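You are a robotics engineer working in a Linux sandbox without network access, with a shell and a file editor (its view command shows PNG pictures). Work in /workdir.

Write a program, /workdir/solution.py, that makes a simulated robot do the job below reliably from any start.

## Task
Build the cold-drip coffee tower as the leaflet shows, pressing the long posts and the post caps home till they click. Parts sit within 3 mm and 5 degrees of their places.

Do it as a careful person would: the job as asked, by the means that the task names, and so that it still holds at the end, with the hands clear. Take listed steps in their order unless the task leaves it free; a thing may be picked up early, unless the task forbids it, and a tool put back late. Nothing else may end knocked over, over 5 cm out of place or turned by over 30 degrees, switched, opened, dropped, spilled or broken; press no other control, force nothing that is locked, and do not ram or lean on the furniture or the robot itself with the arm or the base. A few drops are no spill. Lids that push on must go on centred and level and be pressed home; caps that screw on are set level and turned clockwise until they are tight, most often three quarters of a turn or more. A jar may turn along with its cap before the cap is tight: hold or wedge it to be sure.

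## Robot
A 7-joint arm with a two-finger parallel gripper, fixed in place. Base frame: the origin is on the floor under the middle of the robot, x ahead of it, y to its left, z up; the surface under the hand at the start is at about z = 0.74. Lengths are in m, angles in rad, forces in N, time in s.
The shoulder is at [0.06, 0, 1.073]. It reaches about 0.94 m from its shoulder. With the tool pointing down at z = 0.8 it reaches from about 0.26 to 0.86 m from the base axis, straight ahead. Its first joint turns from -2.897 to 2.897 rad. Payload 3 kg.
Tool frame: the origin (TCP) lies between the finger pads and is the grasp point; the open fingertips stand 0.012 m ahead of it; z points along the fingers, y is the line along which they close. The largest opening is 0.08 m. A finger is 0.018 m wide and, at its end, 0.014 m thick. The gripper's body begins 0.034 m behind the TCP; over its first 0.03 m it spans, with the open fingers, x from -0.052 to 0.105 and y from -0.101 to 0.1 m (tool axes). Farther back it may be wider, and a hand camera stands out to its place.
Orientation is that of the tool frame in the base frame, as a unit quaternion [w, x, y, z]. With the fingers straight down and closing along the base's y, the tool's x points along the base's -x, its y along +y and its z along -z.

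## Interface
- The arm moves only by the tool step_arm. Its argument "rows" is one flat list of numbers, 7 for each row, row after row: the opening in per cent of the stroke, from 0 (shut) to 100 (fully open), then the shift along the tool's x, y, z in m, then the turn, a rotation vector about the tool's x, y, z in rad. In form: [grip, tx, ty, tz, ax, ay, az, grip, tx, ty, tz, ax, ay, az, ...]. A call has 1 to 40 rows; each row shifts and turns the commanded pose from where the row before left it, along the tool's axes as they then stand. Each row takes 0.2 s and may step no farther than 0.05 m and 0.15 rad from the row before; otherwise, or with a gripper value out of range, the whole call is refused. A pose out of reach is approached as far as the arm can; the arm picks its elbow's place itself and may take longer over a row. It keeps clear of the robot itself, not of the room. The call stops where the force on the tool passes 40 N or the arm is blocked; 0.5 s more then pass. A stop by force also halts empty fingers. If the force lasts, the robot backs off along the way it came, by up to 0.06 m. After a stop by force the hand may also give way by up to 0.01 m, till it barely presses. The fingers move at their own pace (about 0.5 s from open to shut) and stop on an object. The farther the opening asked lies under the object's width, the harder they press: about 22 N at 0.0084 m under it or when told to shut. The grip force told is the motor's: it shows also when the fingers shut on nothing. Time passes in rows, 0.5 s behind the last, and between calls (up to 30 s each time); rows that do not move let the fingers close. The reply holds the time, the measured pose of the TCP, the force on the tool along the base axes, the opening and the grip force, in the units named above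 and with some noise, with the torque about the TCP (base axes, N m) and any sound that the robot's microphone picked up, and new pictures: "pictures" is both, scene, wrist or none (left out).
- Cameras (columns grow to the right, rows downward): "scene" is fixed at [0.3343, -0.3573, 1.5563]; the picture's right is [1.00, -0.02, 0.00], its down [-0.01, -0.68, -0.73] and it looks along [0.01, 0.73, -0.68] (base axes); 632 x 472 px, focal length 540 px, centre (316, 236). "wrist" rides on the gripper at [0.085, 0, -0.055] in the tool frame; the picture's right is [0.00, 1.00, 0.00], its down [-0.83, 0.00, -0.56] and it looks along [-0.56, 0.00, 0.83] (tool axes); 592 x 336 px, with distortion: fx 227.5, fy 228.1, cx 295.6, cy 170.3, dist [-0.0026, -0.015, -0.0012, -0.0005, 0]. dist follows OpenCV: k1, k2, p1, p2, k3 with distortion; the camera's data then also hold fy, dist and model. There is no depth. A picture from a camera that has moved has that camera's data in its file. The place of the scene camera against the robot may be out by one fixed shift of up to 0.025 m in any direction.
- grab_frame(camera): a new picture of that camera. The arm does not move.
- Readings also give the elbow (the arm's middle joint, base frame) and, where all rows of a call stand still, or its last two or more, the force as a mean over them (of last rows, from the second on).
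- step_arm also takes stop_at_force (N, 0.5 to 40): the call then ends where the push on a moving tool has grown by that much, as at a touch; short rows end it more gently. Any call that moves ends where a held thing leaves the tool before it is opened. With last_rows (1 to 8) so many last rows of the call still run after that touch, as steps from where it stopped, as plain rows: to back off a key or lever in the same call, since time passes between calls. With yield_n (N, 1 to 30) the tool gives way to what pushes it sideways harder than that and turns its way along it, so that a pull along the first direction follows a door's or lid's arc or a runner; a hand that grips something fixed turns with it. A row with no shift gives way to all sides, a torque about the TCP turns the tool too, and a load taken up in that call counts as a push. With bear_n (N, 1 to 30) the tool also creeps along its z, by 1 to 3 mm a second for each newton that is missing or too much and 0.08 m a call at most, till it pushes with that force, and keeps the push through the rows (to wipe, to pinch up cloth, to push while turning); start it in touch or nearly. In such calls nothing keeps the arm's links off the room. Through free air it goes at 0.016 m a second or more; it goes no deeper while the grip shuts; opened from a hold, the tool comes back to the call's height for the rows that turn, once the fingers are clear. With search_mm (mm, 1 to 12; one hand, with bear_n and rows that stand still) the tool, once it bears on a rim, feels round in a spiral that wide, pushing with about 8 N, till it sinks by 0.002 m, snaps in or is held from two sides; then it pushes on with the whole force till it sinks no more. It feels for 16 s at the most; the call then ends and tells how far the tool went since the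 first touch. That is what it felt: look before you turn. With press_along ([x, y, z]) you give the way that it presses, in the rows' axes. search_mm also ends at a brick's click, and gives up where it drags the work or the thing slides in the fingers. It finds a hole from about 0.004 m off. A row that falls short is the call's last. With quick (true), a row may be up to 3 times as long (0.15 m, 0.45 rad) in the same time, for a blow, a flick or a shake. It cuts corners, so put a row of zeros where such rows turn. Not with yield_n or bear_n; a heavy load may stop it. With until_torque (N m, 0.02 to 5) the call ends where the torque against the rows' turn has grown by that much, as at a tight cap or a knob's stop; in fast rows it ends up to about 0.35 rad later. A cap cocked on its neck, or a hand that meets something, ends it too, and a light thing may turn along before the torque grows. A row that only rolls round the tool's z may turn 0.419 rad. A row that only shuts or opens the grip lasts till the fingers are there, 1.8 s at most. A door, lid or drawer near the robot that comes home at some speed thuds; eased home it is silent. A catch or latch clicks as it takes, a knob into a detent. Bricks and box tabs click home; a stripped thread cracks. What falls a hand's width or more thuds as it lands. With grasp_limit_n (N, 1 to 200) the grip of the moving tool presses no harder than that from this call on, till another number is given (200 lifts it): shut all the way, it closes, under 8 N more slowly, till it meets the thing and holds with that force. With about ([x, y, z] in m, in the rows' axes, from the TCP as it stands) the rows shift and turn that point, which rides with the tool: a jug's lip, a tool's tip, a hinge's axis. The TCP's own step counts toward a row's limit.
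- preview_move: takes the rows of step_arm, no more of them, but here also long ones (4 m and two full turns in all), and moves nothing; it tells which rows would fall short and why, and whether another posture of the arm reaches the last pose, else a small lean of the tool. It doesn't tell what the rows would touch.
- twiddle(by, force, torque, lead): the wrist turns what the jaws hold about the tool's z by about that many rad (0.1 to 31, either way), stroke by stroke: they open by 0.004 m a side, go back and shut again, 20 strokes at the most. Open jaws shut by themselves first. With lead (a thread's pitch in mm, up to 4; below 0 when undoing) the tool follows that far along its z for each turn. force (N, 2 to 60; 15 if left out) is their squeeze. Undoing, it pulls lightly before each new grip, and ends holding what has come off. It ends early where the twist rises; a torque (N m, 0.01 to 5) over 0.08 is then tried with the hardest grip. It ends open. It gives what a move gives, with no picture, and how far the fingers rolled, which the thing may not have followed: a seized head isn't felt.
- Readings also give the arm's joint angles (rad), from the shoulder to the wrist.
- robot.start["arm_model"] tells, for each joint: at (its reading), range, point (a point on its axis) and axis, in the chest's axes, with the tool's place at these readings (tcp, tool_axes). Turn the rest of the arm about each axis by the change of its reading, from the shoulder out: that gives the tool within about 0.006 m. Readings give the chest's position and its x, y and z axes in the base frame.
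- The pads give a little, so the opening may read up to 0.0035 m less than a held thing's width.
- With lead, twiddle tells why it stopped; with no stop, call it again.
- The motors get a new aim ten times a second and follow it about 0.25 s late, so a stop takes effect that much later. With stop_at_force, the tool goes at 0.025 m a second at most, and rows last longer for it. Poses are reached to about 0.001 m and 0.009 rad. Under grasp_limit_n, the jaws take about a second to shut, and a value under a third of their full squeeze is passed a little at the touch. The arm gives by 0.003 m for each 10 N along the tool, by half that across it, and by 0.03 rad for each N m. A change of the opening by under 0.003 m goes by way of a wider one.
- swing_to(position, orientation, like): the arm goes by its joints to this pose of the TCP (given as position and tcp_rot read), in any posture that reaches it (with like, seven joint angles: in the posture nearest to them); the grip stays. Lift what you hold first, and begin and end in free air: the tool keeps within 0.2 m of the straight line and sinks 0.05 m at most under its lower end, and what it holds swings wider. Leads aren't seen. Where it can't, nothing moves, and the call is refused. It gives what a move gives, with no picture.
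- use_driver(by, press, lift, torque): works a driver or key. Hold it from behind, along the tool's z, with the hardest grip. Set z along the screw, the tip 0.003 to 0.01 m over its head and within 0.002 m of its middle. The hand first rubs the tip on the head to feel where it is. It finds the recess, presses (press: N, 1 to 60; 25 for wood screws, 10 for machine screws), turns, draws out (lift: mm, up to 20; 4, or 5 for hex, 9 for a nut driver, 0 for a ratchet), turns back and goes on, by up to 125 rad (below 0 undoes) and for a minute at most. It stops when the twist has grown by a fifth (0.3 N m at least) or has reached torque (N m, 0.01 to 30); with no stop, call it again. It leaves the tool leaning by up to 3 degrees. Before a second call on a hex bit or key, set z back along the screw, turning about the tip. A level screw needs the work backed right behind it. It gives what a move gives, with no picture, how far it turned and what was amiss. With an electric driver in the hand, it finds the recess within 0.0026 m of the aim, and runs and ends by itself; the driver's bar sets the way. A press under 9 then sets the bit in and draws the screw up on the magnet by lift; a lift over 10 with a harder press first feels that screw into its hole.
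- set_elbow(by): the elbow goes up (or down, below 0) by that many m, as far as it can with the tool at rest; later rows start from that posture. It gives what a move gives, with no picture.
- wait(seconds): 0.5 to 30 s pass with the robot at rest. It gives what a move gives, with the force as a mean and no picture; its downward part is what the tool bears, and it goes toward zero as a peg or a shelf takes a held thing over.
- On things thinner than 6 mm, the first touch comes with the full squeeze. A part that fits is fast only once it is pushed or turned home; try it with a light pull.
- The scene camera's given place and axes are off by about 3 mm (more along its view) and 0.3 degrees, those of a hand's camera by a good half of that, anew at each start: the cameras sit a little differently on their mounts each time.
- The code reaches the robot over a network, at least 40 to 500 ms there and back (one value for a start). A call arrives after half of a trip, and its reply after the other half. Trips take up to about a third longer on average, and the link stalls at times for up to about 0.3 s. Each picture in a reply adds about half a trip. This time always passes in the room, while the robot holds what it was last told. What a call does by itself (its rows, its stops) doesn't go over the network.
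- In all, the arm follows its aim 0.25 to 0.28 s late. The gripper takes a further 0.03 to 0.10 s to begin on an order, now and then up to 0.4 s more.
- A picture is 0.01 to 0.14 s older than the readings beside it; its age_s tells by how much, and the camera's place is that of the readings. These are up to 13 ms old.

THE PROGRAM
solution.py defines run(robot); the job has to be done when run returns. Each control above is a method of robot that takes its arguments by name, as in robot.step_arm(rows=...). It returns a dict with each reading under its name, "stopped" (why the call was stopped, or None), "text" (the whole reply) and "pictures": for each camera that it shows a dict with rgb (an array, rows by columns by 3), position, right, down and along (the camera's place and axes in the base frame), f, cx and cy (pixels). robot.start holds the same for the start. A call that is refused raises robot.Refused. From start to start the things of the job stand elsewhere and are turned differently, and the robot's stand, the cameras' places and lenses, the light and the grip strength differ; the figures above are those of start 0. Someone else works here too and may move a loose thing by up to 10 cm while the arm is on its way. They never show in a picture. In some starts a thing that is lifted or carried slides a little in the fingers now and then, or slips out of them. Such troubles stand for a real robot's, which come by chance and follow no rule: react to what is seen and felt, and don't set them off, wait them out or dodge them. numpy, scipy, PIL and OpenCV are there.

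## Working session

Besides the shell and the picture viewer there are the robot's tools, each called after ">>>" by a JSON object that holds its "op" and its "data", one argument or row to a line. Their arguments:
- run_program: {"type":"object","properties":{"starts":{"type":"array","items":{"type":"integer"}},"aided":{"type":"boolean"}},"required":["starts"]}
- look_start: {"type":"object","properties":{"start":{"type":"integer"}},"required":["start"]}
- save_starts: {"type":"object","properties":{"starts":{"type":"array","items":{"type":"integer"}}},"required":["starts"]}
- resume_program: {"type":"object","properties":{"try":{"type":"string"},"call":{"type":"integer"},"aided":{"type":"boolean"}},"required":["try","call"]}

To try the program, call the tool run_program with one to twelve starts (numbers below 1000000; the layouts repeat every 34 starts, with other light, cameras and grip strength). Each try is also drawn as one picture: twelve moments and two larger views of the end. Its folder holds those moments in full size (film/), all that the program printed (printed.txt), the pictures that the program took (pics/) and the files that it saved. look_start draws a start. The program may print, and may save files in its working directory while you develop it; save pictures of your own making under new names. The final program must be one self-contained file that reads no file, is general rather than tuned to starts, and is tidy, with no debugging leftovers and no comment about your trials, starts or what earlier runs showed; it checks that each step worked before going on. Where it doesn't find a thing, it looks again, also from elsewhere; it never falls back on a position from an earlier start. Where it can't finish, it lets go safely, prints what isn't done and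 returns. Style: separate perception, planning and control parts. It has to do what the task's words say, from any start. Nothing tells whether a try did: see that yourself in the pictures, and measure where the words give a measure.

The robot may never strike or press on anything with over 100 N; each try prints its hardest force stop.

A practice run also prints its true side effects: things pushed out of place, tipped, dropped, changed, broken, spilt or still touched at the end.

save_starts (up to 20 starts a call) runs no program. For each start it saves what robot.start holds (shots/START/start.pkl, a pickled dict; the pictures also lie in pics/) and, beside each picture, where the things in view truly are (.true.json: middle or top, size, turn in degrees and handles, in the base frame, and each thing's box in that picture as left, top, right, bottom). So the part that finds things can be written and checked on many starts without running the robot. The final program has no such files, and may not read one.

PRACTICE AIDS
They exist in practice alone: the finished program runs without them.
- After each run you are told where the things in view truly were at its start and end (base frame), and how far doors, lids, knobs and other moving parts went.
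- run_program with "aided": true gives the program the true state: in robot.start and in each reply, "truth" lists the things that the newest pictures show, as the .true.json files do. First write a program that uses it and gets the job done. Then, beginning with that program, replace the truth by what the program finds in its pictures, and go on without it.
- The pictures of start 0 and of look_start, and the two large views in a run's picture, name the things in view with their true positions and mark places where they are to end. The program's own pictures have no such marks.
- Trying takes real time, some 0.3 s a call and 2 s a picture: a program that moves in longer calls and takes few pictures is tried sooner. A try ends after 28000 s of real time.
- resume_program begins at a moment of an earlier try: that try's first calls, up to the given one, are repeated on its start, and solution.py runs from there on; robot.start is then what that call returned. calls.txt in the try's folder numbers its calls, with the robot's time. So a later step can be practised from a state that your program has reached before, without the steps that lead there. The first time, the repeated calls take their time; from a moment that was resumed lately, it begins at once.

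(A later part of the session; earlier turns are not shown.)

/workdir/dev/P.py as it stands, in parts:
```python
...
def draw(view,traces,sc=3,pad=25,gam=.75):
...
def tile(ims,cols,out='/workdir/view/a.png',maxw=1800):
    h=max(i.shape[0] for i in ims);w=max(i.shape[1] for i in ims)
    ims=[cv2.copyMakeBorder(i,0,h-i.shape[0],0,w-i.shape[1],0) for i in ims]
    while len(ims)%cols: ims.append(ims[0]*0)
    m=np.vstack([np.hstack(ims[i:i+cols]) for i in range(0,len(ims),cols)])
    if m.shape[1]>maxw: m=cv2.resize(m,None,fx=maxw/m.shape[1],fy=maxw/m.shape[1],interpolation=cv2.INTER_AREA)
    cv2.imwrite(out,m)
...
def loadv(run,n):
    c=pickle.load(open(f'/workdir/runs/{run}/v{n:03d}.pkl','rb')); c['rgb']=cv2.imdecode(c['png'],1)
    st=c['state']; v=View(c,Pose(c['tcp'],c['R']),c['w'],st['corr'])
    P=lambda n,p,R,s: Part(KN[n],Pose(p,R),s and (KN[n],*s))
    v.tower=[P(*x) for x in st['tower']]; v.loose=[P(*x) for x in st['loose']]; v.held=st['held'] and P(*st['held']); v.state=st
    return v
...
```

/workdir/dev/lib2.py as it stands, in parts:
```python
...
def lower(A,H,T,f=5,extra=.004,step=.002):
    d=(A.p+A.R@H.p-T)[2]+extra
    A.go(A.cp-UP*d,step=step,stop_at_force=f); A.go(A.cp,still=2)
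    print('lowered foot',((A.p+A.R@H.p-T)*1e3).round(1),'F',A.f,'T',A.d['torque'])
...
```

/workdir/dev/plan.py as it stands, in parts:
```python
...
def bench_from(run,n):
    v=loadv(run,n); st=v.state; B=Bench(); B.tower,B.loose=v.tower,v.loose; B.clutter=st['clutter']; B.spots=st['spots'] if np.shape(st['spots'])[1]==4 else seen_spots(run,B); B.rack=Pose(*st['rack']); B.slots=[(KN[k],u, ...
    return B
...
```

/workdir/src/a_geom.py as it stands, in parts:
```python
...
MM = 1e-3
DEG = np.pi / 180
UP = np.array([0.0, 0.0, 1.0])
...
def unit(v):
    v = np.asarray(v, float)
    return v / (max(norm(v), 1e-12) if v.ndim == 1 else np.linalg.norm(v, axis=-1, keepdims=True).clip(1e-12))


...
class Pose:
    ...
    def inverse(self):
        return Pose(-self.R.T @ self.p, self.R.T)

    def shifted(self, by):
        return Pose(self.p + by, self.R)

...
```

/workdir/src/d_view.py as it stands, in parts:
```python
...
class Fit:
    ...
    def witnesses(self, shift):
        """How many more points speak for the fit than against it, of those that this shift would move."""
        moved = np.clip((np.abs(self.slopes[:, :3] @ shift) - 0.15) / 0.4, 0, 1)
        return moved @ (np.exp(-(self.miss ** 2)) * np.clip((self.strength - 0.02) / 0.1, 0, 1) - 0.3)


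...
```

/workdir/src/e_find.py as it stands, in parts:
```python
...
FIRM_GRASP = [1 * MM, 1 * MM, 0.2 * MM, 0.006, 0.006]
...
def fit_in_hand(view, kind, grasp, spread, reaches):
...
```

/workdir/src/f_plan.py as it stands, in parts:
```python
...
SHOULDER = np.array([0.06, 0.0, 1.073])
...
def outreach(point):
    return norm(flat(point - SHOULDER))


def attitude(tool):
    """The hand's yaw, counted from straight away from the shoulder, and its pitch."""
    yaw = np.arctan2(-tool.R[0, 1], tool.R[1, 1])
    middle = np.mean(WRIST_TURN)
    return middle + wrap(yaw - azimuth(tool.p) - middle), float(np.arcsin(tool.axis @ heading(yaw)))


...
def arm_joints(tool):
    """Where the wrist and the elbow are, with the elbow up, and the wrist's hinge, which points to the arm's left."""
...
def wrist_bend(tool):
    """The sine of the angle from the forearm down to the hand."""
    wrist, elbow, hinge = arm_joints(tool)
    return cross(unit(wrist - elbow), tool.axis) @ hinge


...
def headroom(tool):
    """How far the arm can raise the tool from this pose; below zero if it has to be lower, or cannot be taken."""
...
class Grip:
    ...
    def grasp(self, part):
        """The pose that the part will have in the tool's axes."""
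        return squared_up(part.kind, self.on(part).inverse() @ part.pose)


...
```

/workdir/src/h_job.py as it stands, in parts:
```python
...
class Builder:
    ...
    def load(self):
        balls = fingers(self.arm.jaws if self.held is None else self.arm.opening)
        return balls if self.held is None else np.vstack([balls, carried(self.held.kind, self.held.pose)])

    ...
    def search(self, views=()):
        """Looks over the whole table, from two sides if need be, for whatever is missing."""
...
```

```bash
cd /workdir; grep -n -B25 -A12 "no clear way" runs/034_start98/log.txt | cut -c1-220 | head -120
```

```text
112-      HEARD  pop net 2 call 185 F [-0.1 -0.1 -1.6] z 188.0
113-    feel -27 mm 3.5 N free F [-0.1 -0.1 -1.6] w 55.8 foot [374.2 354.5 174.6]
114-    v46 locate round shelf [ 0.5 -0.3 -0. ] sup 0.94 n 419
115-    v46 locate tower7 [ 0.5 -0.3 -1.2] sup 0.88 n 554
116-TAKE grounds cylinder call 188 t 426 at [532.5  76.1   0. ] lean 0 pitch 0->0 turn 1->21 hold 58 skew 0 cost 0.3 goal [374.8 354.5 168. ] lean 0
117-    v47 locate grounds cylinder [0.3 0.2 0. ] sup 0.85 n 376
118-    settle 0.7/3
119-    v48 inhand firm [-0.3  0.2  0.4  5.  -1.9 -0. ] foot [ 0.   0.6 -0.4] sup 0.95 n 410 w 54.7
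120-    v48 inhand loose [-0.4  0.2  0.6  6.4 -1.5 -0. ] foot [ 0.2  0.7 -0.6] sup 0.95 n 413 w 54.7
121-    feel 0 mm 8.0 N free F [-0.2  0.1 -1. ] w 54.7 foot [532.1  77.4  30.4]
122-    v49 inhand firm [-0.1 -1.6  0.1 -2.4 -1.5  0. ] foot [ 0.3 -1.7 -0. ] sup 0.77 n 409 w 54.7
123-    v49 inhand loose [-0.3 -1.6  0.2 -2.5 -2.3  0. ] foot [ 0.4 -1.7 -0.2] sup 0.76 n 411 w 54.7
124-    v49 locate tower7 [ 0.   0.1 -0.8] sup 0.86 n 395
125-    feel -20 mm 3.5 N free F [ 0.1  0.3 -1.1] w 54.7 foot [375.3 353.6 186.5]
126-    settle 0.5/3 0.6/7
127-    feel -19 mm 3.5 N free F [ 0.4  0.4 -0.2] w 54.7 foot [374.2 355.3 167.7]
128-    v50 locate grounds cylinder [-0.4 -0.3 -0. ] sup 0.76 n 278
129-    v50 locate tower8 [-0.1 -0.3  0.9] sup 0.79 n 690
130-TAKE filter disc call 205 t 462 at [249.2 197.6   0. ] lean 0 pitch -10->-10 turn -6->1 hold 51 skew 0 cost 3.6 goal [374.3 354.2 192. ] lean 0
131-    v51 locate filter disc [0.9 0.5 0. ] sup 0.86 n 127
132-    settle 0.6/4
133-    v52 slide [-0.3 -0.   1.5]
134-    v52 inhand firm [ 1.2  0.2  0.   2.  -0.4 -0. ] foot [-1.2 -0.5 -0.2] sup 0.86 n 142 w 12.3
135-    v52 inhand loose [ 3.7  1.4 -4.1 25.2 28.5 -0. ] foot [-4.   1.2  3.4] sup 0.72 n 138 w 12.3
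136-    feel 0 mm 8.0 N free F [-0.  -0.2 -0.2] w 12.3 foot [252.2 198.7  28.2]
137:  TROUBLE ('the arm has no clear way',) call 214
138-    feel 0 mm 12.0 N free F [-0.  -0.2 -0.2] w 12.3 foot [252.2 198.7  28.2]
139-    v53 inhand firm [-0.1 -0.1 -0.   1.2  0.4 -0. ] foot [0.1 0.1 0. ] sup 0.88 n 142 w 12.3
140-    v53 inhand loose [ 2.7  1.3 -4.4 17.9 36.  -0. ] foot [-2.6  1.7  4. ] sup 0.68 n 139 w 12.3
141-    feel -12 mm 3.5 N free F [-0.4 -0.2 -0.2] w 12.3 foot [249.4 198.2   4.9]
142-    feel -10 mm 3.5 N touch F [ 0.1  0.9 -0.9] w 12.3 foot [249.6 198.4  -1.5]
143-  ADD filter disc [249.6 198.4   0. ] lean 0 to 0
144-  CHECK views [] at [250.5 197.6  93.3] missing ['filter disc']
145-Traceback (most recent call last):
146-  File "solution.py", line 2354, in run
147-    try: _run(robot)
148-         ~~~~^^^^^^^
149-  File "solution.py", line 2279, in run
```

```bash
cd /workdir; cat dev/P.py; cat > dev/nw.py <<'E'
import sys; sys.path.insert(0,'/workdir/dev')
from plan import *
run,n=sys.argv[1],int(sys.argv[2])
v=loadv(run,n); B=bench_from(run,n)
print('tool',v.tool.p,[a/DEG for a in attitude(v.tool)],headroom(v.tool))
for z in np.arange(0,.5,.03):
    p=v.tool.shifted(z*UP); w=arm_joints(p)[0]; print('%.2f head %.3f across %.3f up %.3f bend %.2f'%(z,headroom(p),outreach(w),w[2]-SHOULDER[2],wrist_bend(p)))
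E
OMP_NUM_THREADS=1 python dev/nw.py 034_start98 52; grep -n -B12 -A12 "no clear way" runs/034_start92/log.txt | cut -c1-220
```

```text
import pickle,sys,os
_src=''.join(open('/workdir/src/'+f).read() for f in sorted(os.listdir('/workdir/src')) if f.endswith('.py'))
exec(compile(_src,'all','exec'))
def load(f):
    c=pickle.load(open(f,'rb'))
    return View(c,Pose(c['tcp'],c['R']),c.get('w',.08)) if 'dist' in c else View(c)
def draw(view,traces,sc=3,pad=25,gam=.75):
    px=np.vstack([t.pixels for t in traces]); lo=np.maximum(px.min(0)-pad,0).astype(int); hi=(px.max(0)+pad).astype(int)
    im=np.clip((view.rgb/255)**gam*270,0,255).astype('uint8')[lo[1]:hi[1],lo[0]:hi[0],::-1]
    im=cv2.resize(im,None,fx=sc,fy=sc,interpolation=cv2.INTER_CUBIC)
    for t in traces:
        for i,p in enumerate(t.pixels):
            ok=t.found is None or (t.strength[i]>FAINT_EDGE and norm(t.found[i]-p)<1)
            cv2.circle(im,tuple(np.round(((p-lo+.5)*sc-.5)*16).astype(int)),16,(0,255,0) if ok else (0,0,255),-1,cv2.LINE_AA,4)
    return im
def tile(ims,cols,out='/workdir/view/a.png',maxw=1800):
    h=max(i.shape[0] for i in ims);w=max(i.shape[1] for i in ims)
    ims=[cv2.copyMakeBorder(i,0,h-i.shape[0],0,w-i.shape[1],0) for i in ims]
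    while len(ims)%cols: ims.append(ims[0]*0)
    m=np.vstack([np.hstack(ims[i:i+cols]) for i in range(0,len(ims),cols)])
    if m.shape[1]>maxw: m=cv2.resize(m,None,fx=maxw/m.shape[1],fy=maxw/m.shape[1],interpolation=cv2.INTER_AREA)
    cv2.imwrite(out,m)
np.set_printoptions(precision=2,suppress=True,linewidth=170)
import json
KN={k.name:k for k in KINDS}
def truth(s):
    T={}
    for f in ('scene','wrist'):
        for t in json.load(open(f'/workdir/shots/{s%34}/pics/000_{f}.true.json'))['things']:
            L=T.setdefault(t['name'],[]); P=standing([*t['centre'][:2],t['foot_top_z'][0]],t['yaw']*DEG)
            if all(norm(P.p-Q.p)>.005 for Q in L): L.append(P)
    return T
def fulltruth(s):
    T=truth(s); src=T.get('short post') or []
    yaw=(src or T['valve needle'])[0].yaw
    R=standing([0,0,0],yaw)
    if 'valve needle' in T: o=flat(T['valve needle'][0].p)-R([.109,0,0])
    else:
        m=sorted(src,key=lambda P:P.p@heading(yaw)); o=flat(m[1].p) if len(m)==3 else None
    if o is not None:
        f=lambda u,v,z:standing(o+R([u*MM,v*MM,0])+UP*z,yaw)
        T['short post']=[f(u,0,.758) for u in(-56,0,56)]; T['long post']=[f(u,56,.745) for u in(-38,22,82)]; T['valve needle']=[f(109,0,.744)]
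    return T
def loadv(run,n):
    c=pickle.load(open(f'/workdir/runs/{run}/v{n:03d}.pkl','rb')); c['rgb']=cv2.imdecode(c['png'],1)
    st=c['state']; v=View(c,Pose(c['tcp'],c['R']),c['w'],st['corr'])
    P=lambda n,p,R,s: Part(KN[n],Pose(p,R),s and (KN[n],*s))
    v.tower=[P(*x) for x in st['tower']]; v.loose=[P(*x) for x in st['loose']]; v.held=st['held'] and P(*st['held']); v.state=st
    return v
def bgr(v): return v.rgb[...,::-1].astype('uint8').copy()
_fe=fit_edges; _me=match_edges; _tr=[]
def match_edges(view,trace,reach): _me(view,trace,reach); _tr.append(trace)
def fit_edges(sightings,sigma,reaches):
    _tr.clear(); f=_fe(sightings,sigma,reaches); f.traces=_tr[-len(sightings):] if f.count else []; return f
tool [0.25 0.2  0.83] [np.float64(-5.923294132676206), -9.936646852340642] 0.6967678313337845
0.00 head 0.697 across 0.223 up -0.021 bend 0.62
0.03 head 0.667 across 0.223 up 0.009 bend 0.72
0.06 head 0.637 across 0.223 up 0.039 bend 0.81
0.09 head 0.607 across 0.223 up 0.069 bend 0.87
0.12 head 0.577 across 0.223 up 0.099 bend 0.93
0.15 head 0.547 across 0.223 up 0.129 bend 0.96
0.18 head 0.517 across 0.223 up 0.159 bend 0.99
0.21 head 0.487 across 0.223 up 0.189 bend 1.00
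0.24 head 0.457 across 0.223 up 0.219 bend 1.00
0.27 head 0.427 across 0.223 up 0.249 bend 1.00
0.30 head 0.397 across 0.223 up 0.279 bend 0.99
0.33 head 0.367 across 0.223 up 0.309 bend 0.97
0.36 head 0.337 across 0.223 up 0.339 bend 0.95
0.39 head 0.307 across 0.223 up 0.369 bend 0.92
0.42 head 0.277 across 0.223 up 0.399 bend 0.90
0.45 head 0.247 across 0.223 up 0.429 bend 0.86
0.48 head 0.217 across 0.223 up 0.459 bend 0.83
87-    v40 locate tower4 [0.4 0.1 1.8] sup 0.85 n 314
88-    feel -158 mm 3.5 N free F [-0.1 -0.2 -1.3] w 51.6 foot [551.5  80.9  26.5]
89-    settle 0.9/5 0.5/5
90-    feel -7 mm 3.5 N free F [ 0.4  1.1 -0.9] w 51.6 foot [550.2  80.8  19.1]
91-    v41 locate glass carafe [-1.4  0.3  0. ] sup 0.86 n 161
92-    v41 locate tower5 [-0.2 -0.4 -0.4] sup 0.76 n 707
93-TAKE funnel lid call 161 t 439 at [366.7  54.5   0. ] lean 0 pitch 0->0 turn 20->162 hold 9 skew 0 cost 18.1 goal [548.9  81.2 115.7] lean 0
94-    v42 locate funnel lid [-0.5  0.3 -0. ] sup 1.00 n 135
95-    settle 0.2/3
96-    v43 inhand firm [-0.5  1.6  0.1 -0.9  0.9 -0. ] foot [-0.4  1.6 -0.1] sup 0.95 n 120 w 53.6
97-    v43 inhand loose [-1.   1.3  0.7 -3.8  3.  -0. ] foot [ 0.3  1.6 -0.7] sup 0.95 n 121 w 53.6
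98-    feel 0 mm 8.0 N free F [-0.2 -0.1 -0.3] w 53.6 foot [365.   57.1  29.5]
99:  TROUBLE ('the arm has no clear way',) call 169
100-    feel 0 mm 12.0 N free F [-0.2 -0.1 -0.3] w 53.6 foot [365.   57.1  29.5]
101-    v44 inhand firm [ 0.1  0.1  0.1 -1.7  0.5 -0. ] foot [-0.1  0.  -0.1] sup 1.00 n 119 w 53.6
102-    v44 inhand loose [-0.5 -0.2  0.7 -4.6  2.7  0. ] foot [ 0.7  0.  -0.7] sup 1.00 n 121 w 53.6
103-    feel -8 mm 3.5 N free F [-1.4 -0.2 -0.3] w 53.6 foot [366.9  55.3   5.1]
104-    feel -9 mm 3.5 N touch F [-0.7  0.3 -1.2] w 53.6 foot [366.3  55.    0.2]
105-  ADD funnel lid [366.3  55.    0. ] lean 0 to 0
106-    elbow low 40 [ 0.8 -0.8 -0.7  2.8 -0.6  1.  -1.9]
107-  CHECK views [45, 46, 47] at [366.1  55.9  49.9] missing ['funnel lid']
108-  take_in 3 views; missing []
109-  ASTRAY funnel lid views [48, 49, 50, 45, 47] -> funnel lid [366.6  54.3  -0.4] lean 0 to 0
110-TAKE funnel lid call 192 t 536 at [366.3  54.4   0. ] lean 0 pitch 0->0 turn -40->162 hold 9 skew 0 cost 18.2 goal [548.9  81.2 115.7] lean 0
111-    v51 locate funnel lid [ 0.3 -0.1  0. ] sup 0.99 n 139
```

```bash
cd /workdir; python - <<'E'
import pickle
s=pickle.load(open('shots/0/start.pkl','rb'))
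m=s['arm_model']
print(m if not isinstance(m,dict) else {k:(v if k!='joints' else [(j['range'],j['at']) for j in v]) for k,v in m.items()})
E
grep -h "out of reach" runs/03*/log.txt runs/02[5-9]*/log.txt | cut -c1-420 | head -12; diff <(grep -A8 "^def headroom" src_031/f_plan.py) <(grep -A8 "^def headroom" src/f_plan.py)
```

```text
{'at': [1.23971, -0.09721, 0.31468, 2.119, 0.03334, 1.11561, 1.53816], 'range': [[-2.86234, 2.86234], [-1.72788, 1.72788], [-2.86234, 2.86234], [0.10472, 3.03687], [-2.86234, 2.86234], [-0.57596, 3.12414], [-3.64774, 2.07694]], 'point': [[0.06, 0.0, 0.0], [0.06, 0.0, 0.0], [0.05, -0.029, 0.3145], [0.0513, 0.0531, 0.3221], [0.061, 0.4341, 0.2273], [0.061, 0.4341, 0.2273], [0.0638, 0.5221, 0.1203]], 'axis': [[0.0, 0.0, 1.0], [-0.9457, 0.3251, 0.0], [-0.0316, -0.0918, 0.9953], [-0.9994, 0.0179, -0.03], [0.0293, 0.8976, -0.4398], [-0.9995, 0.0326, 0.0], [0.0, -0.0002, -1.0]], 'slides': [False, False, False, False, False, False, False], 'tcp': [0.0638, 0.5221, 0.0203], 'tool_axes': [[-1.0, 0.0, 0.0], [0.0, 1.0, -0.0002], [0.0, -0.0002, -1.0]]}
      STOP call 131 ['position: [0.7255, 0.3125, 1.0112]', 'contact_force: [1.0, 0.5, 0.1]', 'grip_width: 0.0284', 'gripper_force: 0.1', 'joint angles: [2.859, -1.26, -1.621, 1.176, -1.257, 1.649, 0.915]', 'out of reach, approached as far as the arm can: row 28 (row 28: joint 1 at its end (1 is at the shoulder); short by 0.007 m and 0.087 rad)', "joints allow a turn about the tool's z of: [1.047, -4.538]"]
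  TROUBLE ('the arm was stopped (out of reach)',) call 131
      STOP call 136 ['position: [0.7126, 0.3306, 1.0009]', 'contact_force: [0.0, -0.1, 0.3]', 'grip_width: 0.0042', 'gripper_force: 0.0', 'joint angles: [2.857, -1.276, -1.614, 1.232, -1.279, 1.625, 1.714]', 'out of reach, approached as far as the arm can: row 16 (row 16: joint 1 at its end (1 is at the shoulder); short by 0.003 m and 0.087 rad)', "joints allow a turn about the tool's z of: [0.349, -5.236]"]
  TROUBLE ('the arm was stopped (out of reach)',) call 136
      STOP call 137 ['position: [0.7128, 0.3294, 1.0071]', 'contact_force: [-0.3, -0.2, -0.2]', 'grip_width: 0.0042', 'gripper_force: 0.0', 'joint angles: [2.857, -1.267, -1.611, 1.227, -1.272, 1.632, 1.712]', 'out of reach, approached as far as the arm can: row 1 (row 1: joint 1 at its end (1 is at the shoulder); short by 0.029 m and 0.0 rad)', "joints allow a turn about the tool's z of: [0.349, -5.236]"]
  TROUBLE ('the arm was stopped (out of reach)',) call 137
      STOP call 331 ['position: [0.1531, 0.4659, 0.898]', 'contact_force: [0.1, 0.5, -0.1]', 'grip_width: 0.0281', 'gripper_force: 0.0', 'joint angles: [0.944, 0.408, 0.504, 2.012, 2.859, -0.571, -3.1]', 'out of reach, approached as far as the arm can: row 3 (row 3: joint 5, 6 at its end (1 is at the shoulder); short by 0.031 m and 0.0 rad)', "joints allow a turn about the tool's z of: [5.061, -0.524]", 'stops so far
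  TROUBLE ('the arm was stopped (out of reach)',) call 331
      STOP call 332 ['position: [0.153, 0.4646, 0.9021]', 'contact_force: [0.2, -0.9, 0.8]', 'grip_width: 0.0281', 'gripper_force: 0.0', 'joint angles: [0.934, 0.393, 0.513, 2.023, 2.864, -0.565, -3.103]', 'out of reach, approached as far as the arm can: row 1 (row 1: joint 5, 6 at its end (1 is at the shoulder); short by 0.03 m and 0.0 rad)', "joints allow a turn about the tool's z of: [5.061, -0.524]", 'stops so fa
  TROUBLE ('the arm was stopped (out of reach)',) call 332
      STOP call 333 ['position: [0.1527, 0.4644, 0.907]', 'contact_force: [0.3, -0.2, 0.6]', 'grip_width: 0.0281', 'gripper_force: 0.1', 'joint angles: [0.927, 0.386, 0.52, 2.019, 2.869, -0.576, -3.108]', 'out of reach, approached as far as the arm can: row 1 (row 1: joint 5, 6 at its end (1 is at the shoulder); short by 0.029 m and 0.0 rad)', "joints allow a turn about the tool's z of: [5.061, -0.524]", 'stops so fa
  TROUBLE ('the arm was stopped (out of reach)',) call 333
3,4c3
<     wrist, elbow, hinge = arm_joints(tool)
<     bend = cross(unit(wrist - elbow), tool.axis) @ hinge
---
>     wrist = arm_joints(tool)[0]
6c5
<     if bend < -0.25 or across < 0.13 or across > LONGEST_REACH:
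---
>     if wrist_bend(tool) < -0.25 or across < 0.13 or across > LONGEST_REACH or np.hypot(across, max(up, 0)) < SHORTEST_REACH:
9a9
> 
```

```bash
cd /workdir; grep -n -B22 -A40 "STOP" runs/034_start96/log.txt | cut -c1-330 | grep -v "inhand\|settle" | head -70
```

```text
47-  PRESS long post [458.  347.7 198.5] (14, 22, 30)
49-      HEARD  snap net 2 call 104 F [ 0.  -0.1  0.6] z 210.2
50-    feel -19 mm 14.0 N touch F [ 0.  -0.1  0.6] w 0.0 tip [458.6 347.5 198.2]
51-TAKE long post call 105 t 263 at [749.5 216.6   5. ] lean 0 pitch 0->0 turn 10->-5 hold 165 skew 0 cost 1.3 goal [449.8 233.6  12.5] lean 0
52-    v31 locate long post [ 0.4  0.6 -0. ] sup 0.97 n 87
56-    feel 0 mm 8.0 N free F [-0.1 -0.   0.2] w 9.4 foot [750.5 217.6  35.4]
59-    v33 locate tower3 [ 0.3  0.1 -1.7] sup 0.94 n 306
60-    feel -17 mm 3.5 N free F [0.6 0.4 0.2] w 9.4 foot [449.6 235.   25.7]
62-    feel -13 mm 3.5 N touch F [ 0.7 -0.7  0.1] w 9.4 foot [449.  234.4  20.7]
63-    feel -8 mm 8.0 N free F [-0.2 -0.4  0. ] w 9.4 foot [448.5 234.5  12.3]
64-    v34 locate long post [ 0.   0.4 -0. ] sup 0.83 n 66
65-    v34 locate tower4 [ 0.1  0.3 -0.5] sup 0.88 n 368
66-  PRESS long post [450.  234.  198.5] (14, 22, 30)
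68-    feel -18 mm 14.0 N touch F [-0.2 -0.2  0.8] w 0.0 tip [450.6 235.5 198.2]
69:      STOP call 128 ['position: [0.4495, 0.2346, 0.9504]', 'contact_force: [-0.3, 0.8, 1.3]', 'grip_width: 0.0', 'gripper_force: 0.2', 'joint angles: [0.539, -0.091, 0.002, 2.525, 0.0, 0.702, 0.192]', "joints allow a turn about the tool's z of: [1.92, -3.84]", 'stops so far: 1, the hardest at 40 N', 'stopped in row 2: the for
70-  TROUBLE ('the arm was stopped (stopped in row 2: the force on the tool passed its limit at 40 N (the readings are from after the stop); the commanded pose is now the measured one)',) call 128
71-    feel 11 mm 12.0 N free F [ 0.1 -0.3  0.1] w 0.0 tip [449.5 235.4 209.5]
72-  follow_tower True [421.3 292.9   0. ]
73-  CHECK views [35, 36, 37] at [449.5 234.6 210.4] missing []
74-  take_in 3 views; missing []
75-  PRESS long post [450.1 233.6 198.5] [3.5]
77-      HEARD  snap net 3 call 139 F [-0.5 -0.1  1.1] z 210.2
78-    feel -19 mm 3.5 N touch F [-0.5 -0.1  1.1] w 0.0 tip [449.7 234.1 198.2]
79-TAKE glass carafe call 140 t 343 at [598.2 401.7   0. ] lean 0 pitch 0->0 turn 13->17 hold 91 skew 0 cost 21.9 goal [421.3 292.9  18.7] lean 0
80-    v38 locate glass carafe [-0.  -0.3 -0. ] sup 0.83 n 219
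82-    v39 slide [-0.   0.   0.7]
85-    feel 0 mm 8.0 N free F [ 0.3  0.1 -1.4] w 51.6 foot [598.8 401.4  28.4]
86-    v40 slide [ 0.  -0.  -0.8]
89-    v40 locate tower4 [-0.3  0.2 -2.2] sup 0.83 n 315
90-    feel -160 mm 3.5 N free F [ 0.9  0.1 -1.2] w 51.6 foot [422.  292.3  24.4]
92-    feel -7 mm 3.5 N free F [-0.1  0.3 -2. ] w 51.6 foot [420.4 293.8  18.7]
93-    v41 locate glass carafe [-1.3 -0.6 -0. ] sup 0.91 n 151
94-    v41 locate tower5 [ 0.  -0.  -0.1] sup 0.75 n 700
95-TAKE funnel lid call 158 t 389 at [458.4  98.3   0. ] lean 0 pitch 0->0 turn -44->137 hold 9 skew 0 cost 17.5 goal [419.6 292.6 115.7] lean 0
96-    v42 locate funnel lid [0.7 0.3 0. ] sup 0.95 n 138
100-    feel 0 mm 8.0 N free F [ 0.3 -0.1 -0.5] w 54.9 foot [458.7  98.6  28.9]
103-    v44 locate tower5 [ 0.1 -0.5  3.1] sup 0.80 n 629
104-    feel -43 mm 3.5 N free F [-1.4  0.5 -0.2] w 54.9 foot [419.8 292.4 125.8]
106-    feel -10 mm 3.5 N free F [ 0.   1.  -0.2] w 54.9 foot [419.8 292.7 114.8]
107-    v45 locate funnel lid [ 1.   0.6 -0. ] sup 0.99 n 112
108-    v45 locate tower6 [0.4 0.3 0.8] sup 0.79 n 628
109-TAKE round shelf call 175 t 433 at [326.5 513.9   0. ] lean 0 pitch 0->0 turn -7->60 hold -56 skew 0 cost 0.6 goal [421.5 293.1 174. ] lean 0
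```

```bash
cd /workdir; python - <<'E'
import glob,re,collections
C=collections.Counter()
for f in sorted(glob.glob('runs/0[23]*/log.txt')):
    L=open(f).read().split('\n')
    for i,l in enumerate(L):
        if l.startswith('  PRESS'):
            seq=[]
            for m in L[i+1:i+12]:
                if m.startswith('    feel') and 'tip' in m: seq.append(re.search(r'([\d.]+) N (\w+)',m).group(0).replace(' N ',''))
                elif 'HEARD' in m: seq.append(m.split()[1])
                elif 'STOP' in m: seq.append('STOP')
                elif 'settle' in m or 'elbow' in m: pass
                else: break
            key=(l.split('[')[0].strip()[6:],' '.join(seq)); C[key]+=1
            if 'STOP' in seq or len(seq)>2: print(f,i,key)
for k,v in C.most_common(): print(v,k)
E
```

```text
runs/025_start1/log.txt 33 ('long post', "14.0touch 22.0touch ['snap'] 30.0free")
runs/025_start13/log.txt 15 ('long post', "14.0touch 22.0touch ['snap'] 30.0free")
runs/025_start16/log.txt 32 ('long post', "14.0touch ['snap'] 22.0touch")
runs/025_start20/log.txt 50 ('long post', "14.0touch 22.0touch ['snap'] 30.0free")
runs/025_start22/log.txt 59 ('long post', "14.0touch 22.0touch ['snap'] 30.0free")
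runs/025_start6/log.txt 16 ('long post', "14.0touch 22.0touch ['snap'] 30.0free")
runs/026_start1/log.txt 39 ('long post', "14.0touch 22.0touch ['snap']")
runs/026_start13/log.txt 17 ('long post', "14.0touch 22.0touch ['snap']")
runs/026_start20/log.txt 57 ('long post', "14.0touch 22.0touch ['snap']")
runs/027_start39/log.txt 52 ('long post', '14.0touch 22.0touch snap 30.0free')
runs/027_start41/log.txt 26 ('long post', '14.0touch 22.0touch snap 30.0free')
runs/027_start42/log.txt 49 ('long post', '14.0touch snap 22.0touch')
runs/027_start46/log.txt 72 ('long post', '14.0touch snap 22.0touch')
runs/027_start47/log.txt 16 ('long post', '14.0touch 22.0touch snap 30.0free')
runs/027_start49/log.txt 314 ('post cap', 'snap 22.0touch pop')
runs/027_start59/log.txt 43 ('long post', '14.0touch snap 22.0touch')
runs/027_start65/log.txt 34 ('long post', '14.0touch 22.0touch snap 30.0touch')
runs/029_start70/log.txt 52 ('long post', '14.0touch snap 22.0touch')
runs/029_start70/log.txt 71 ('long post', 'snap 14.0touch 12.0free STOP')
runs/029_start73/log.txt 52 ('long post', '14.0touch 22.0touch snap 30.0free')
runs/030_start72/log.txt 25 ('long post', '14.0touch snap 22.0touch')
runs/031_start72/log.txt 132 ('long post', 'snap 14.0touch 12.0free')
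runs/031_start75/log.txt 77 ('long post', 'snap 14.0touch 12.0free')
runs/031_start76/log.txt 26 ('long post', '14.0touch snap 22.0touch pop')
runs/031_start76/log.txt 106 ('long post', 'snap 3.5touch 12.0free')
runs/032_start77/log.txt 32 ('long post', '14.0touch 22.0touch snap 30.0free')
runs/032_start78/log.txt 65 ('long post', '14.0touch 22.0touch snap 30.0free')
runs/032_start79/log.txt 52 ('long post', '14.0touch snap 22.0touch')
runs/032_start81/log.txt 121 ('long post', '14.0touch 22.0touch snap 30.0free')
runs/032_start82/log.txt 17 ('long post', '14.0touch snap 22.0touch pop')
runs/033_start83/log.txt 312 ('post cap', '14.0touch 22.0touch 30.0free')
runs/033_start84/log.txt 16 ('long post', '14.0touch snap 22.0free')
runs/033_start88/log.txt 67 ('long post', '14.0touch 22.0touch snap 30.0free pop')
runs/034_start121/log.txt 27 ('long post', '14.0touch snap 22.0touch')
runs/034_start89/log.txt 17 ('long post', '14.0touch 22.0touch snap 30.0free')
runs/034_start90/log.txt 27 ('long post', '14.0touch snap 22.0touch pop')
runs/034_start90/log.txt 242 ('post cap', '14.0touch snap 22.0touch')
runs/034_start94/log.txt 16 ('long post', '14.0touch snap 22.0touch')
runs/034_start95/log.txt 53 ('long post', '14.0touch snap 22.0touch')
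runs/034_start96/log.txt 65 ('long post', '14.0touch STOP')
runs/034_start97/log.txt 48 ('long post', '14.0touch snap 22.0touch')
runs/034_start99/log.txt 53 ('long post', '14.0touch snap 22.0touch')
runs/034_start99/log.txt 237 ('post cap', '14.0touch snap 22.0touch')
88 ('long post', 'snap 14.0touch')
28 ('post cap', '3.5touch')
19 ('post cap', '14.0touch')
18 ('long post', "['snap'] 14.0touch")
12 ('long post', '14.0touch')
12 ('post cap', '8.0touch')
11 ('long post', '14.0touch snap 22.0touch')
9 ('long post', '3.5touch')
8 ('long post', '14.0touch 22.0touch snap 30.0free')
7 ('short post', '14.0touch')
5 ('long post', "14.0touch 22.0touch ['snap'] 30.0free")
4 ('long post', "['snap']")
4 ('post cap', 'snap 3.5touch')
4 ('long post', 'snap 3.5touch')
3 ('short post', "['snap'] 14.0touch")
3 ('long post', "14.0touch 22.0touch ['snap']")
3 ('long post', '14.0touch snap 22.0touch pop')
3 ('long post', '8.0touch')
2 ('post cap', "['pop'] 14.0touch")
2 ('post cap', '22.0touch')
2 ('long post', 'snap 14.0touch 12.0free')
2 ('post cap', 'snap 14.0touch')
2 ('post cap', '14.0touch snap 22.0touch')
1 ('long post', "14.0touch ['snap'] 22.0touch")
1 ('short post', "14.0touch ['snap']")
1 ('post cap', 'snap 22.0touch pop')
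1 ('long post', '14.0touch 22.0touch snap 30.0touch')
1 ('long post', 'snap 14.0touch 12.0free STOP')
1 ('long post', 'snap 3.5touch 12.0free')
1 ('post cap', '14.0touch 22.0touch 30.0free')
1 ('long post', '14.0touch snap 22.0free')
1 ('long post', '14.0touch 22.0touch snap 30.0free pop')
1 ('long post', '14.0touch STOP')
```

```bash
cd /workdir; for x in 034_start89:17 033_start88:67 032_start81:121 032_start77:32 034_start90:27 034_start94:16 033_start84:16 034_start99:53 034_start99:237; do r=${x%:*}; n=${x#*:}; echo $r; sed -n "$((n-4)),$((n+8))p" runs/$r/log.txt | grep "PRESS\|feel\|HEARD" | cut -c1-150; done; sed -n 118,130p runs/034_start96/calls.txt | cut -c1-300
```

```text
034_start89
    feel -16 mm 3.5 N free F [ 0.4  0.8 -0.3] w 9.3 foot [701.1  39.2  26.3]
    feel -13 mm 3.5 N free F [-0.1 -1.   0.5] w 9.3 foot [700.9  39.4  12.8]
  PRESS long post [701.6  39.7 198.5] (14, 22, 30)
    feel -19 mm 14.0 N touch F [ 0.3 -0.7  0.9] w 0.1 tip [702.3  39.7 198.4]
    feel -14 mm 22.0 N touch F [ 0.  -0.1  2. ] w 0.1 tip [702.6  39.8 198.4]
      HEARD  snap net 1 call 70 F [-10.6   0.4  26.8] z 210.2
    feel -14 mm 30.0 N free F [-10.6   0.4  26.8] w 0.1 tip [703.1  39.8 198.2]
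033_start88
    feel -13 mm 3.5 N touch F [-0.6  0.6  0.5] w 9.3 foot [501.3 475.2  20.5]
    feel -8 mm 8.0 N free F [ 0.5  0.  -0.7] w 9.3 foot [501.3 475.   14.1]
  PRESS long post [501.  475.  198.5] (14, 22, 30)
    feel -19 mm 14.0 N touch F [0.2 0.9 1.2] w 0.1 tip [500.7 475.4 198. ]
    feel -14 mm 22.0 N touch F [ 0.7 -0.4  3.3] w 0.1 tip [501.  475.9 198.1]
      HEARD  snap net 3 call 139 F [-5.3 -4.5 25.3] z 210.3
    feel -14 mm 30.0 N free F [-5.3 -4.5 25.3] w 0.1 tip [501.6 475.7 198.3]
      HEARD  pop net 2 call 140 F [0. 0. 0.] z 230.1
  PRESS long post [501.  475.  198.5] [3.5]
032_start81
    feel -14 mm 3.5 N free F [0.6 0.1 0.4] w 18.4 foot [ 454.5 -521.4   12.5]
  PRESS long post [ 454.8 -523.4  198.5] (14, 22, 30)
    feel -19 mm 14.0 N touch F [ 0.4 -0.9  1.7] w 0.0 tip [ 455.2 -524.   198.3]
    feel -14 mm 22.0 N touch F [ 0.1 -0.3  1.2] w 0.0 tip [ 455.7 -524.1  198.5]
      HEARD  snap net 3 call 265 F [-2.8  2.9 24.7] z 210.4
    feel -14 mm 30.0 N free F [-2.8  2.9 24.7] w 0.0 tip [ 455.6 -524.7  198.4]
032_start77
    feel -13 mm 3.5 N free F [ 0.   0.1 -0.9] w 9.2 foot [416.1 570.5  12.6]
  PRESS long post [415.6 571.7 198.5] (14, 22, 30)
    feel -19 mm 14.0 N touch F [ 0.5 -0.3  1.1] w 0.2 tip [415.9 572.1 198.2]
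    feel -14 mm 22.0 N touch F [-0.5 -0.2 -0.4] w 0.2 tip [416.5 572.9 198.3]
      HEARD  snap net 1 call 84 F [-2.4 -3.7 23.6] z 210.4
    feel -14 mm 30.0 N free F [-2.4 -3.7 23.6] w 0.2 tip [416.8 573.2 198.4]
034_start90
    feel -16 mm 3.5 N free F [-0.2 -0.6  0.2] w 9.3 foot [272.  449.   25.6]
    feel -13 mm 3.5 N free F [ 0.1  0.6 -1. ] w 9.3 foot [272.2 448.1  12.3]
  PRESS long post [272.1 448.  198.5] (14, 22, 30)
    feel -19 mm 14.0 N touch F [ 1.2 -0.1  1. ] w 0.0 tip [272.5 448.7 198.4]
      HEARD  snap net 1 call 80 F [ 0.  -1.4  3.6] z 210.5
    feel -14 mm 22.0 N touch F [ 0.  -1.4  3.6] w 0.0 tip [272.9 448.9 198.5]
      HEARD  pop net 0 call 81 F [ 0.  -0.1 -0.6] z 230.5
034_start94
    feel -17 mm 3.5 N free F [-0.2 -0.4 -0.1] w 9.4 foot [434.2 367.   25.3]
    feel -13 mm 3.5 N free F [ 0.9 -0.8  0.5] w 9.4 foot [435.3 368.4  12.2]
  PRESS long post [434.2 368.9 198.5] (14, 22, 30)
    feel -19 mm 14.0 N touch F [ 0.4 -0.5  0.7] w 0.0 tip [434.3 369.1 198.4]
      HEARD  snap net 1 call 65 F [-0.2  0.4  2.3] z 210.5
    feel -14 mm 22.0 N touch F [-0.2  0.4  2.3] w 0.0 tip [434.6 369.4 198.5]
033_start84
    feel -16 mm 3.5 N free F [0.1 0.6 0.5] w 9.2 foot [549.3 568.9  24.9]
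    feel -12 mm 3.5 N free F [-0.4 -0.1  0. ] w 9.2 foot [549.4 569.1  12.8]
  PRESS long post [548.9 569.7 198.5] (14, 22, 30)
    feel -19 mm 14.0 N touch F [ 0.2 -0.9  1.2] w 0.0 tip [549.7 569.9 198.4]
      HEARD  snap net 1 call 62 F [-2.4 -3.1 19.9] z 210.5
    feel -14 mm 22.0 N free F [-2.4 -3.1 19.9] w 0.0 tip [549.9 570.4 198.5]
034_start99
    feel -16 mm 3.5 N free F [0.2 0.2 0.3] w 9.2 foot [535.4 294.   25. ]
    feel -13 mm 3.5 N free F [ 0.2 -0.6 -0.9] w 9.2 foot [535.5 293.6  11.8]
  PRESS long post [535.3 294.  198.5] (14, 22, 30)
    feel -19 mm 14.0 N touch F [-0.5  0.8  1.8] w 0.0 tip [535.4 294.3 198.2]
      HEARD  snap net 3 call 110 F [0.3 0.1 1.1] z 210.3
    feel -14 mm 22.0 N touch F [0.3 0.1 1.1] w 0.0 tip [535.7 294.6 198.3]
034_start99
      HEARD  snap, pop net 4 call 333 F [ 0.9 -0.5 -0.5] z 317.1
    feel -18 mm 3.5 N touch F [ 0.9 -0.5 -0.5] w 19.0 foot [566.4 404.6 301.3]
  PRESS post cap [566.  403.5 323.5] (14, 22, 30)
    feel -19 mm 14.0 N touch F [0.2 0.  0.9] w 0.0 tip [566.6 403.8 323.6]
      HEARD  snap net 5 call 341 F [-0.1 -0.5  1.4] z 335.6
    feel -14 mm 22.0 N touch F [-0.1 -0.5  1.4] w 0.0 tip [566.8 403.4 323.6]
118 288.9 s step_arm
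119 291.4 s step_arm
120 292.9 s step_arm
121 295.3 s step_arm
122 296.3 s step_arm
123 298.5 s step_arm
124 301.1 s step_arm
125 302.1 s step_arm
126 303.2 s step_arm
127 306.6 s step_arm
128 307.7 s step_arm
129 309.1 s step_arm
130 310.1 s step_arm
```

```bash
cd /workdir; n=$(grep -n "SLIDE" runs/034_start93/log.txt | head -1 | cut -d: -f1); sed -n "$((n-8)),$((n+26))p" runs/034_start93/log.txt | cut -c1-200; cat dev/looks.py
```

```text
    settle 0.9/2
    v28 inhand firm [ 0.4  0.9  0.1 -4.2 -2.5  0. ] foot [-0.8 -0.3 -0.1] sup 0.96 n 82 w 9.4
    v28 inhand loose [-0.2  0.7  0.7 -5.1 -4.1  0. ] foot [-0.3 -0.4 -0.7] sup 0.96 n 82 w 9.4
    feel 0 mm 8.0 N free F [-0.2  0.1  0. ] w 9.4 foot [696.5 306.1  35.1]
    v29 inhand firm [-0.2  1.1  0.  -0.8  1.6  0. ] foot [-0.   1.1 -0. ] sup 0.89 n 85 w 9.4
    v29 inhand loose [-0.5  0.9  0.3 -0.8  0.9  0. ] foot [ 0.2  1.  -0.3] sup 0.88 n 85 w 9.4
    v29 locate tower2 [-0.2 -0.3  0.3] sup 0.93 n 305
    feel -17 mm 3.5 N touch F [-0.1  0.5  0.3] w 8.7 foot [432.7 350.8  42.6]
    v31 SLIDE [-0.  -0.   2.2]
    v31 inhand firm [ 0.2  0.2  0.   2.9  1.6 -0. ] foot [-0.3  0.7 -0. ] sup 0.57 n 80 w 8.7
    v31 inhand loose [ -0.   -0.6   0.4  32.1 -31.6  -0. ] foot [-7.5  1.6 -0.7] sup 0.79 n 76 w 8.7
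    v31 locate tower2 [ 0.1 -0.1 -0.6] sup 0.94 n 306
    feel -15 mm 3.5 N touch F [-0.2  0.4  1.1] w 8.7 foot [433.4 351.   40.4]
    v32 SLIDE [-0.9  0.  22.6]
    feel -1 mm 3.5 N free F [-0.3 -0.4  0.3] w 8.7 foot [432.2 349.8  26.3]
    settle 0.5/2 0.7/4 0.8/4 0.2/9 0.8/7 0.7/5 0.7/5
    feel -37 mm 3.5 N touch F [0.1 0.7 0.1] w 8.7 foot [431.1 349.7  17.8]
    feel -29 mm 8.0 N touch F [-0.3 -0.4  1.7] w 8.7 foot [431.6 350.5  17.8]
    v33 SLIDE [-0.1  0.   2.4]
    v34 locate long post [-0.1  0.8 -0. ] sup 0.26 n 66
  TROUBLE ('the long post does not sit right',) call 111
    feel 0 mm 12.0 N free F [-0.  -0.1 -0.3] w 17.7 tip [430.6 347.9 252. ]
  follow_tower True [480.8 396.1   0. ]
  CHECK views [35, 36, 37] at [430.9 348.3 264. ] missing ['long post']
  take_in 3 views; missing ['long post']
  ASTRAY long post views [35, 36, 37] -> long post [435.  358.8  35.9] lean 99 to -134
  ASTRAY long post views [38, 39, 40, 36, 37] -> long post [435.2 358.7  35.7] lean 99 to -134
  ADD long post [435.2 358.7  35.7] lean 99 to -134
TAKE long post call 123 t 353 at [435.2 358.7  35.7] lean 99 pitch -1->-10 turn 3->48 hold 165 skew 0 cost 5.9 goal [123.8 612.8  10. ] lean 90
    v41 locate long post [ 1.1 -0.2 -7.7] sup 0.80 n 107
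    settle 0.5/9 1.1/3 1.1/3 0.8/3
    v42 inhand firm [ 0.2  2.1 -0.1 -1.  -0.5 -0. ] foot [ 0.2  1.2 -1.5] sup 0.89 n 18 w 9.0
    v42 inhand loose [-0.6  1.4 -1.3  2.6 -4.8 -0. ] foot [-1.1  1.3 -1.6] sup 0.89 n 18 w 9.0
    feel 0 mm 8.0 N free F [ 0.2 -0.2 -0.2] w 9.0 foot [434.8 359.5  67.7]
    v43 SLIDE [-0.4  0.   2.1]
exec(open('/workdir/dev/P.py').read())
import re,glob,collections
src=open('/workdir/src/d_view.py').read(); src=src[src.index('def fit_edges'):]
def variant(subs):
    s=src
    for a,b in subs: assert a in s,a; s=s.replace(a,b)
    exec(s,globals())
cases=[]
for f in sorted(glob.glob('runs/03[34]*/log.txt')):
    L=open(f).read().splitlines()
    for i,l in enumerate(L[:-1]):
        m=re.match(r'TAKE (.*?) call.* at \[([^\]]*)\] lean 0 ',l); n=re.search(r'v(\d+) locate '+(m.group(1) if m else '#'),' '.join(L[i+1:i+3]))
        if m and n: cases.append((f.split('/')[1],int(n.group(1)),KN[m.group(1)],np.array(m.group(2).split(),float)*MM))
cases=[c for i,c in enumerate(cases) if c[2] is SHOWER_LID or i%3==int(sys.argv[1])]
V=[loadv(r,n) for r,n,_,_ in cases]
A="        move = np.zeros(len(x))\n"
for name,subs in (('old',[]),('freeze',[(A,"        slopes[:, -1] *= reach <= 3\n"+A)]),('freeze2',[(A,"        slopes[:, -1] *= reach <= 2\n"+A)]),('clip',[("        x = x + move * sigma\n","        move[-1] = np.clip(move[-1], -2 - x[-1]/.5, 2 - x[-1]/.5)\n        x = x + move * sigma\n")])):
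    variant(subs); S=collections.defaultdict(list)
    for (r,n,k,at),v in zip(cases,V):
        p=min([p for p in v.loose if p.kind is k],key=lambda p:norm(flat(p.pose.p-at)))
        m,f=locate([v],[p],v.tower+v.loose,4*MM,.03*(k is SHELF),CLOSE_REACHES); S[k.name].append((f.support,norm(f.x[:2])*1e3))
    print(name)
    for k in sorted(S): a=np.array(S[k]); print('  ',k,len(a),np.sort(a[:,0])[:4],'mean %.2f'%a[:,0].mean(),'shift',np.sort(a[:,1])[-3:].round(1))
```

```bash
cd /workdir; python - <<'E'
import glob,re
for f in sorted(glob.glob('runs/02[5-9]*/log.txt')+glob.glob('runs/03*/log.txt')):
    L=open(f).read().split('\n'); goal=None
    for i,l in enumerate(L):
        m=re.match(r'TAKE (.*?) call.*goal \[([^\]]*)\]',l)
        if m: goal=(m.group(1),float(m.group(2).split()[2]))
        m=re.match(r'    v\d+ locate (long post|short post|post cap) .* sup ([\d.]+)',l)
        if m and goal and not L[i-1].startswith('TAKE'):
            prev=[k for k in L[max(i-4,0):i] if 'feel' in k and 'foot' in k]
            if prev:
                z=float(prev[-1].split('foot')[1].strip(' []').split()[2])
                if z-goal[1]>1.7: print(f.split('/')[1],i,goal[0],'%.1f'%(z-goal[1]),'sup',m.group(2),prev[-1].split(' w ')[1][:5],[k.strip()[:40] for k in L[i-2:i] if 'lide' in k.lower()],'TROUBLE' if 'TROUBLE' in L[i+1] else '')
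E
```

```text
034_start91 181 short post 1.8 sup 0.87 9.3 f [] 
034_start93 52 long post 5.3 sup 0.26 8.7 f ['v33 SLIDE [-0.1  0.   2.4]'] TROUBLE
```

```bash
cd /workdir; cat > dev/sl.py <<'E'
exec(open('/workdir/dev/P.py').read())
run=sys.argv[1]; ims=[]
for n in map(int,sys.argv[2].split(',')):
    v=loadv(run,n); kind,grasp=v.held.kind,v.held.pose
    down = unit(v.tool.R.T @ -UP * [1, 0, 1]); held_at = UP * grasp.inverse().p[2]
    def tried(slide, spread):
        pose, fit = fit_in_hand(v, kind, grasp.shifted(slide * down), spread, (7, 5, 3, 2, 1.5))
        slide = (pose(held_at) - grasp(held_at)) @ down
        return fit.witnesses(grasp.R.T @ down * MM) - 0.1 * abs(slide) / MM, slide*1e3, fit.support, fit
    R=[tried(s*MM,[1 * MM, 1 * MM, 1.5 * MM, 0.015, 0.015]) for s in range(0,27,3)]
    print(n,'w',v.opening,'zero %.1f'%tried(0,FIRM_GRASP)[0],' | '.join('%.1f@%.1f s%.2f'%r[:3] for r in R))
    ims+=[draw(v,R[0][3].traces,sc=4),draw(v,max(R,key=lambda r:r[0])[3].traces,sc=4)]
tile(ims,len(ims))
E
OMP_NUM_THREADS=1 python dev/sl.py 034_start93 29,30,31,32
```

```text
29 w 0.0094 zero 7.4 7.5@-0.3 s0.88 | 4.9@3.2 s0.87 | 3.0@5.5 s0.86 | 0.6@8.6 s0.80 | 0.5@10.9 s0.81 | 0.0@13.6 s0.76 | -1.0@16.5 s0.73 | -3.8@19.9 s0.64 | -4.0@22.8 s0.67
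30 w 0.0087 zero -1.6 -1.3@-0.0 s0.56 | -1.8@3.1 s0.54 | -2.1@5.6 s0.56 | -2.5@8.9 s0.52 | -2.9@11.7 s0.53 | -3.9@14.7 s0.52 | -4.2@18.7 s0.62 | -1.5@23.5 s0.62 | 3.6@25.3 s0.70
31 w 0.0087 zero 0.6 3.3@1.7 s0.71 | 3.6@2.2 s0.74 | 2.1@4.2 s0.72 | -0.0@7.6 s0.73 | -0.4@10.6 s0.73 | -5.4@14.9 s0.51 | -5.8@21.3 s0.51 | 0.4@23.7 s0.68 | 3.4@25.4 s0.66
32 w 0.0087 zero -1.3 -2.4@0.5 s0.51 | -1.3@2.7 s0.53 | -1.7@6.2 s0.49 | -2.0@9.0 s0.48 | -2.3@12.2 s0.54 | -4.0@15.1 s0.49 | -4.6@19.3 s0.46 | 2.6@22.6 s0.59 | 3.4@24.5 s0.59
```

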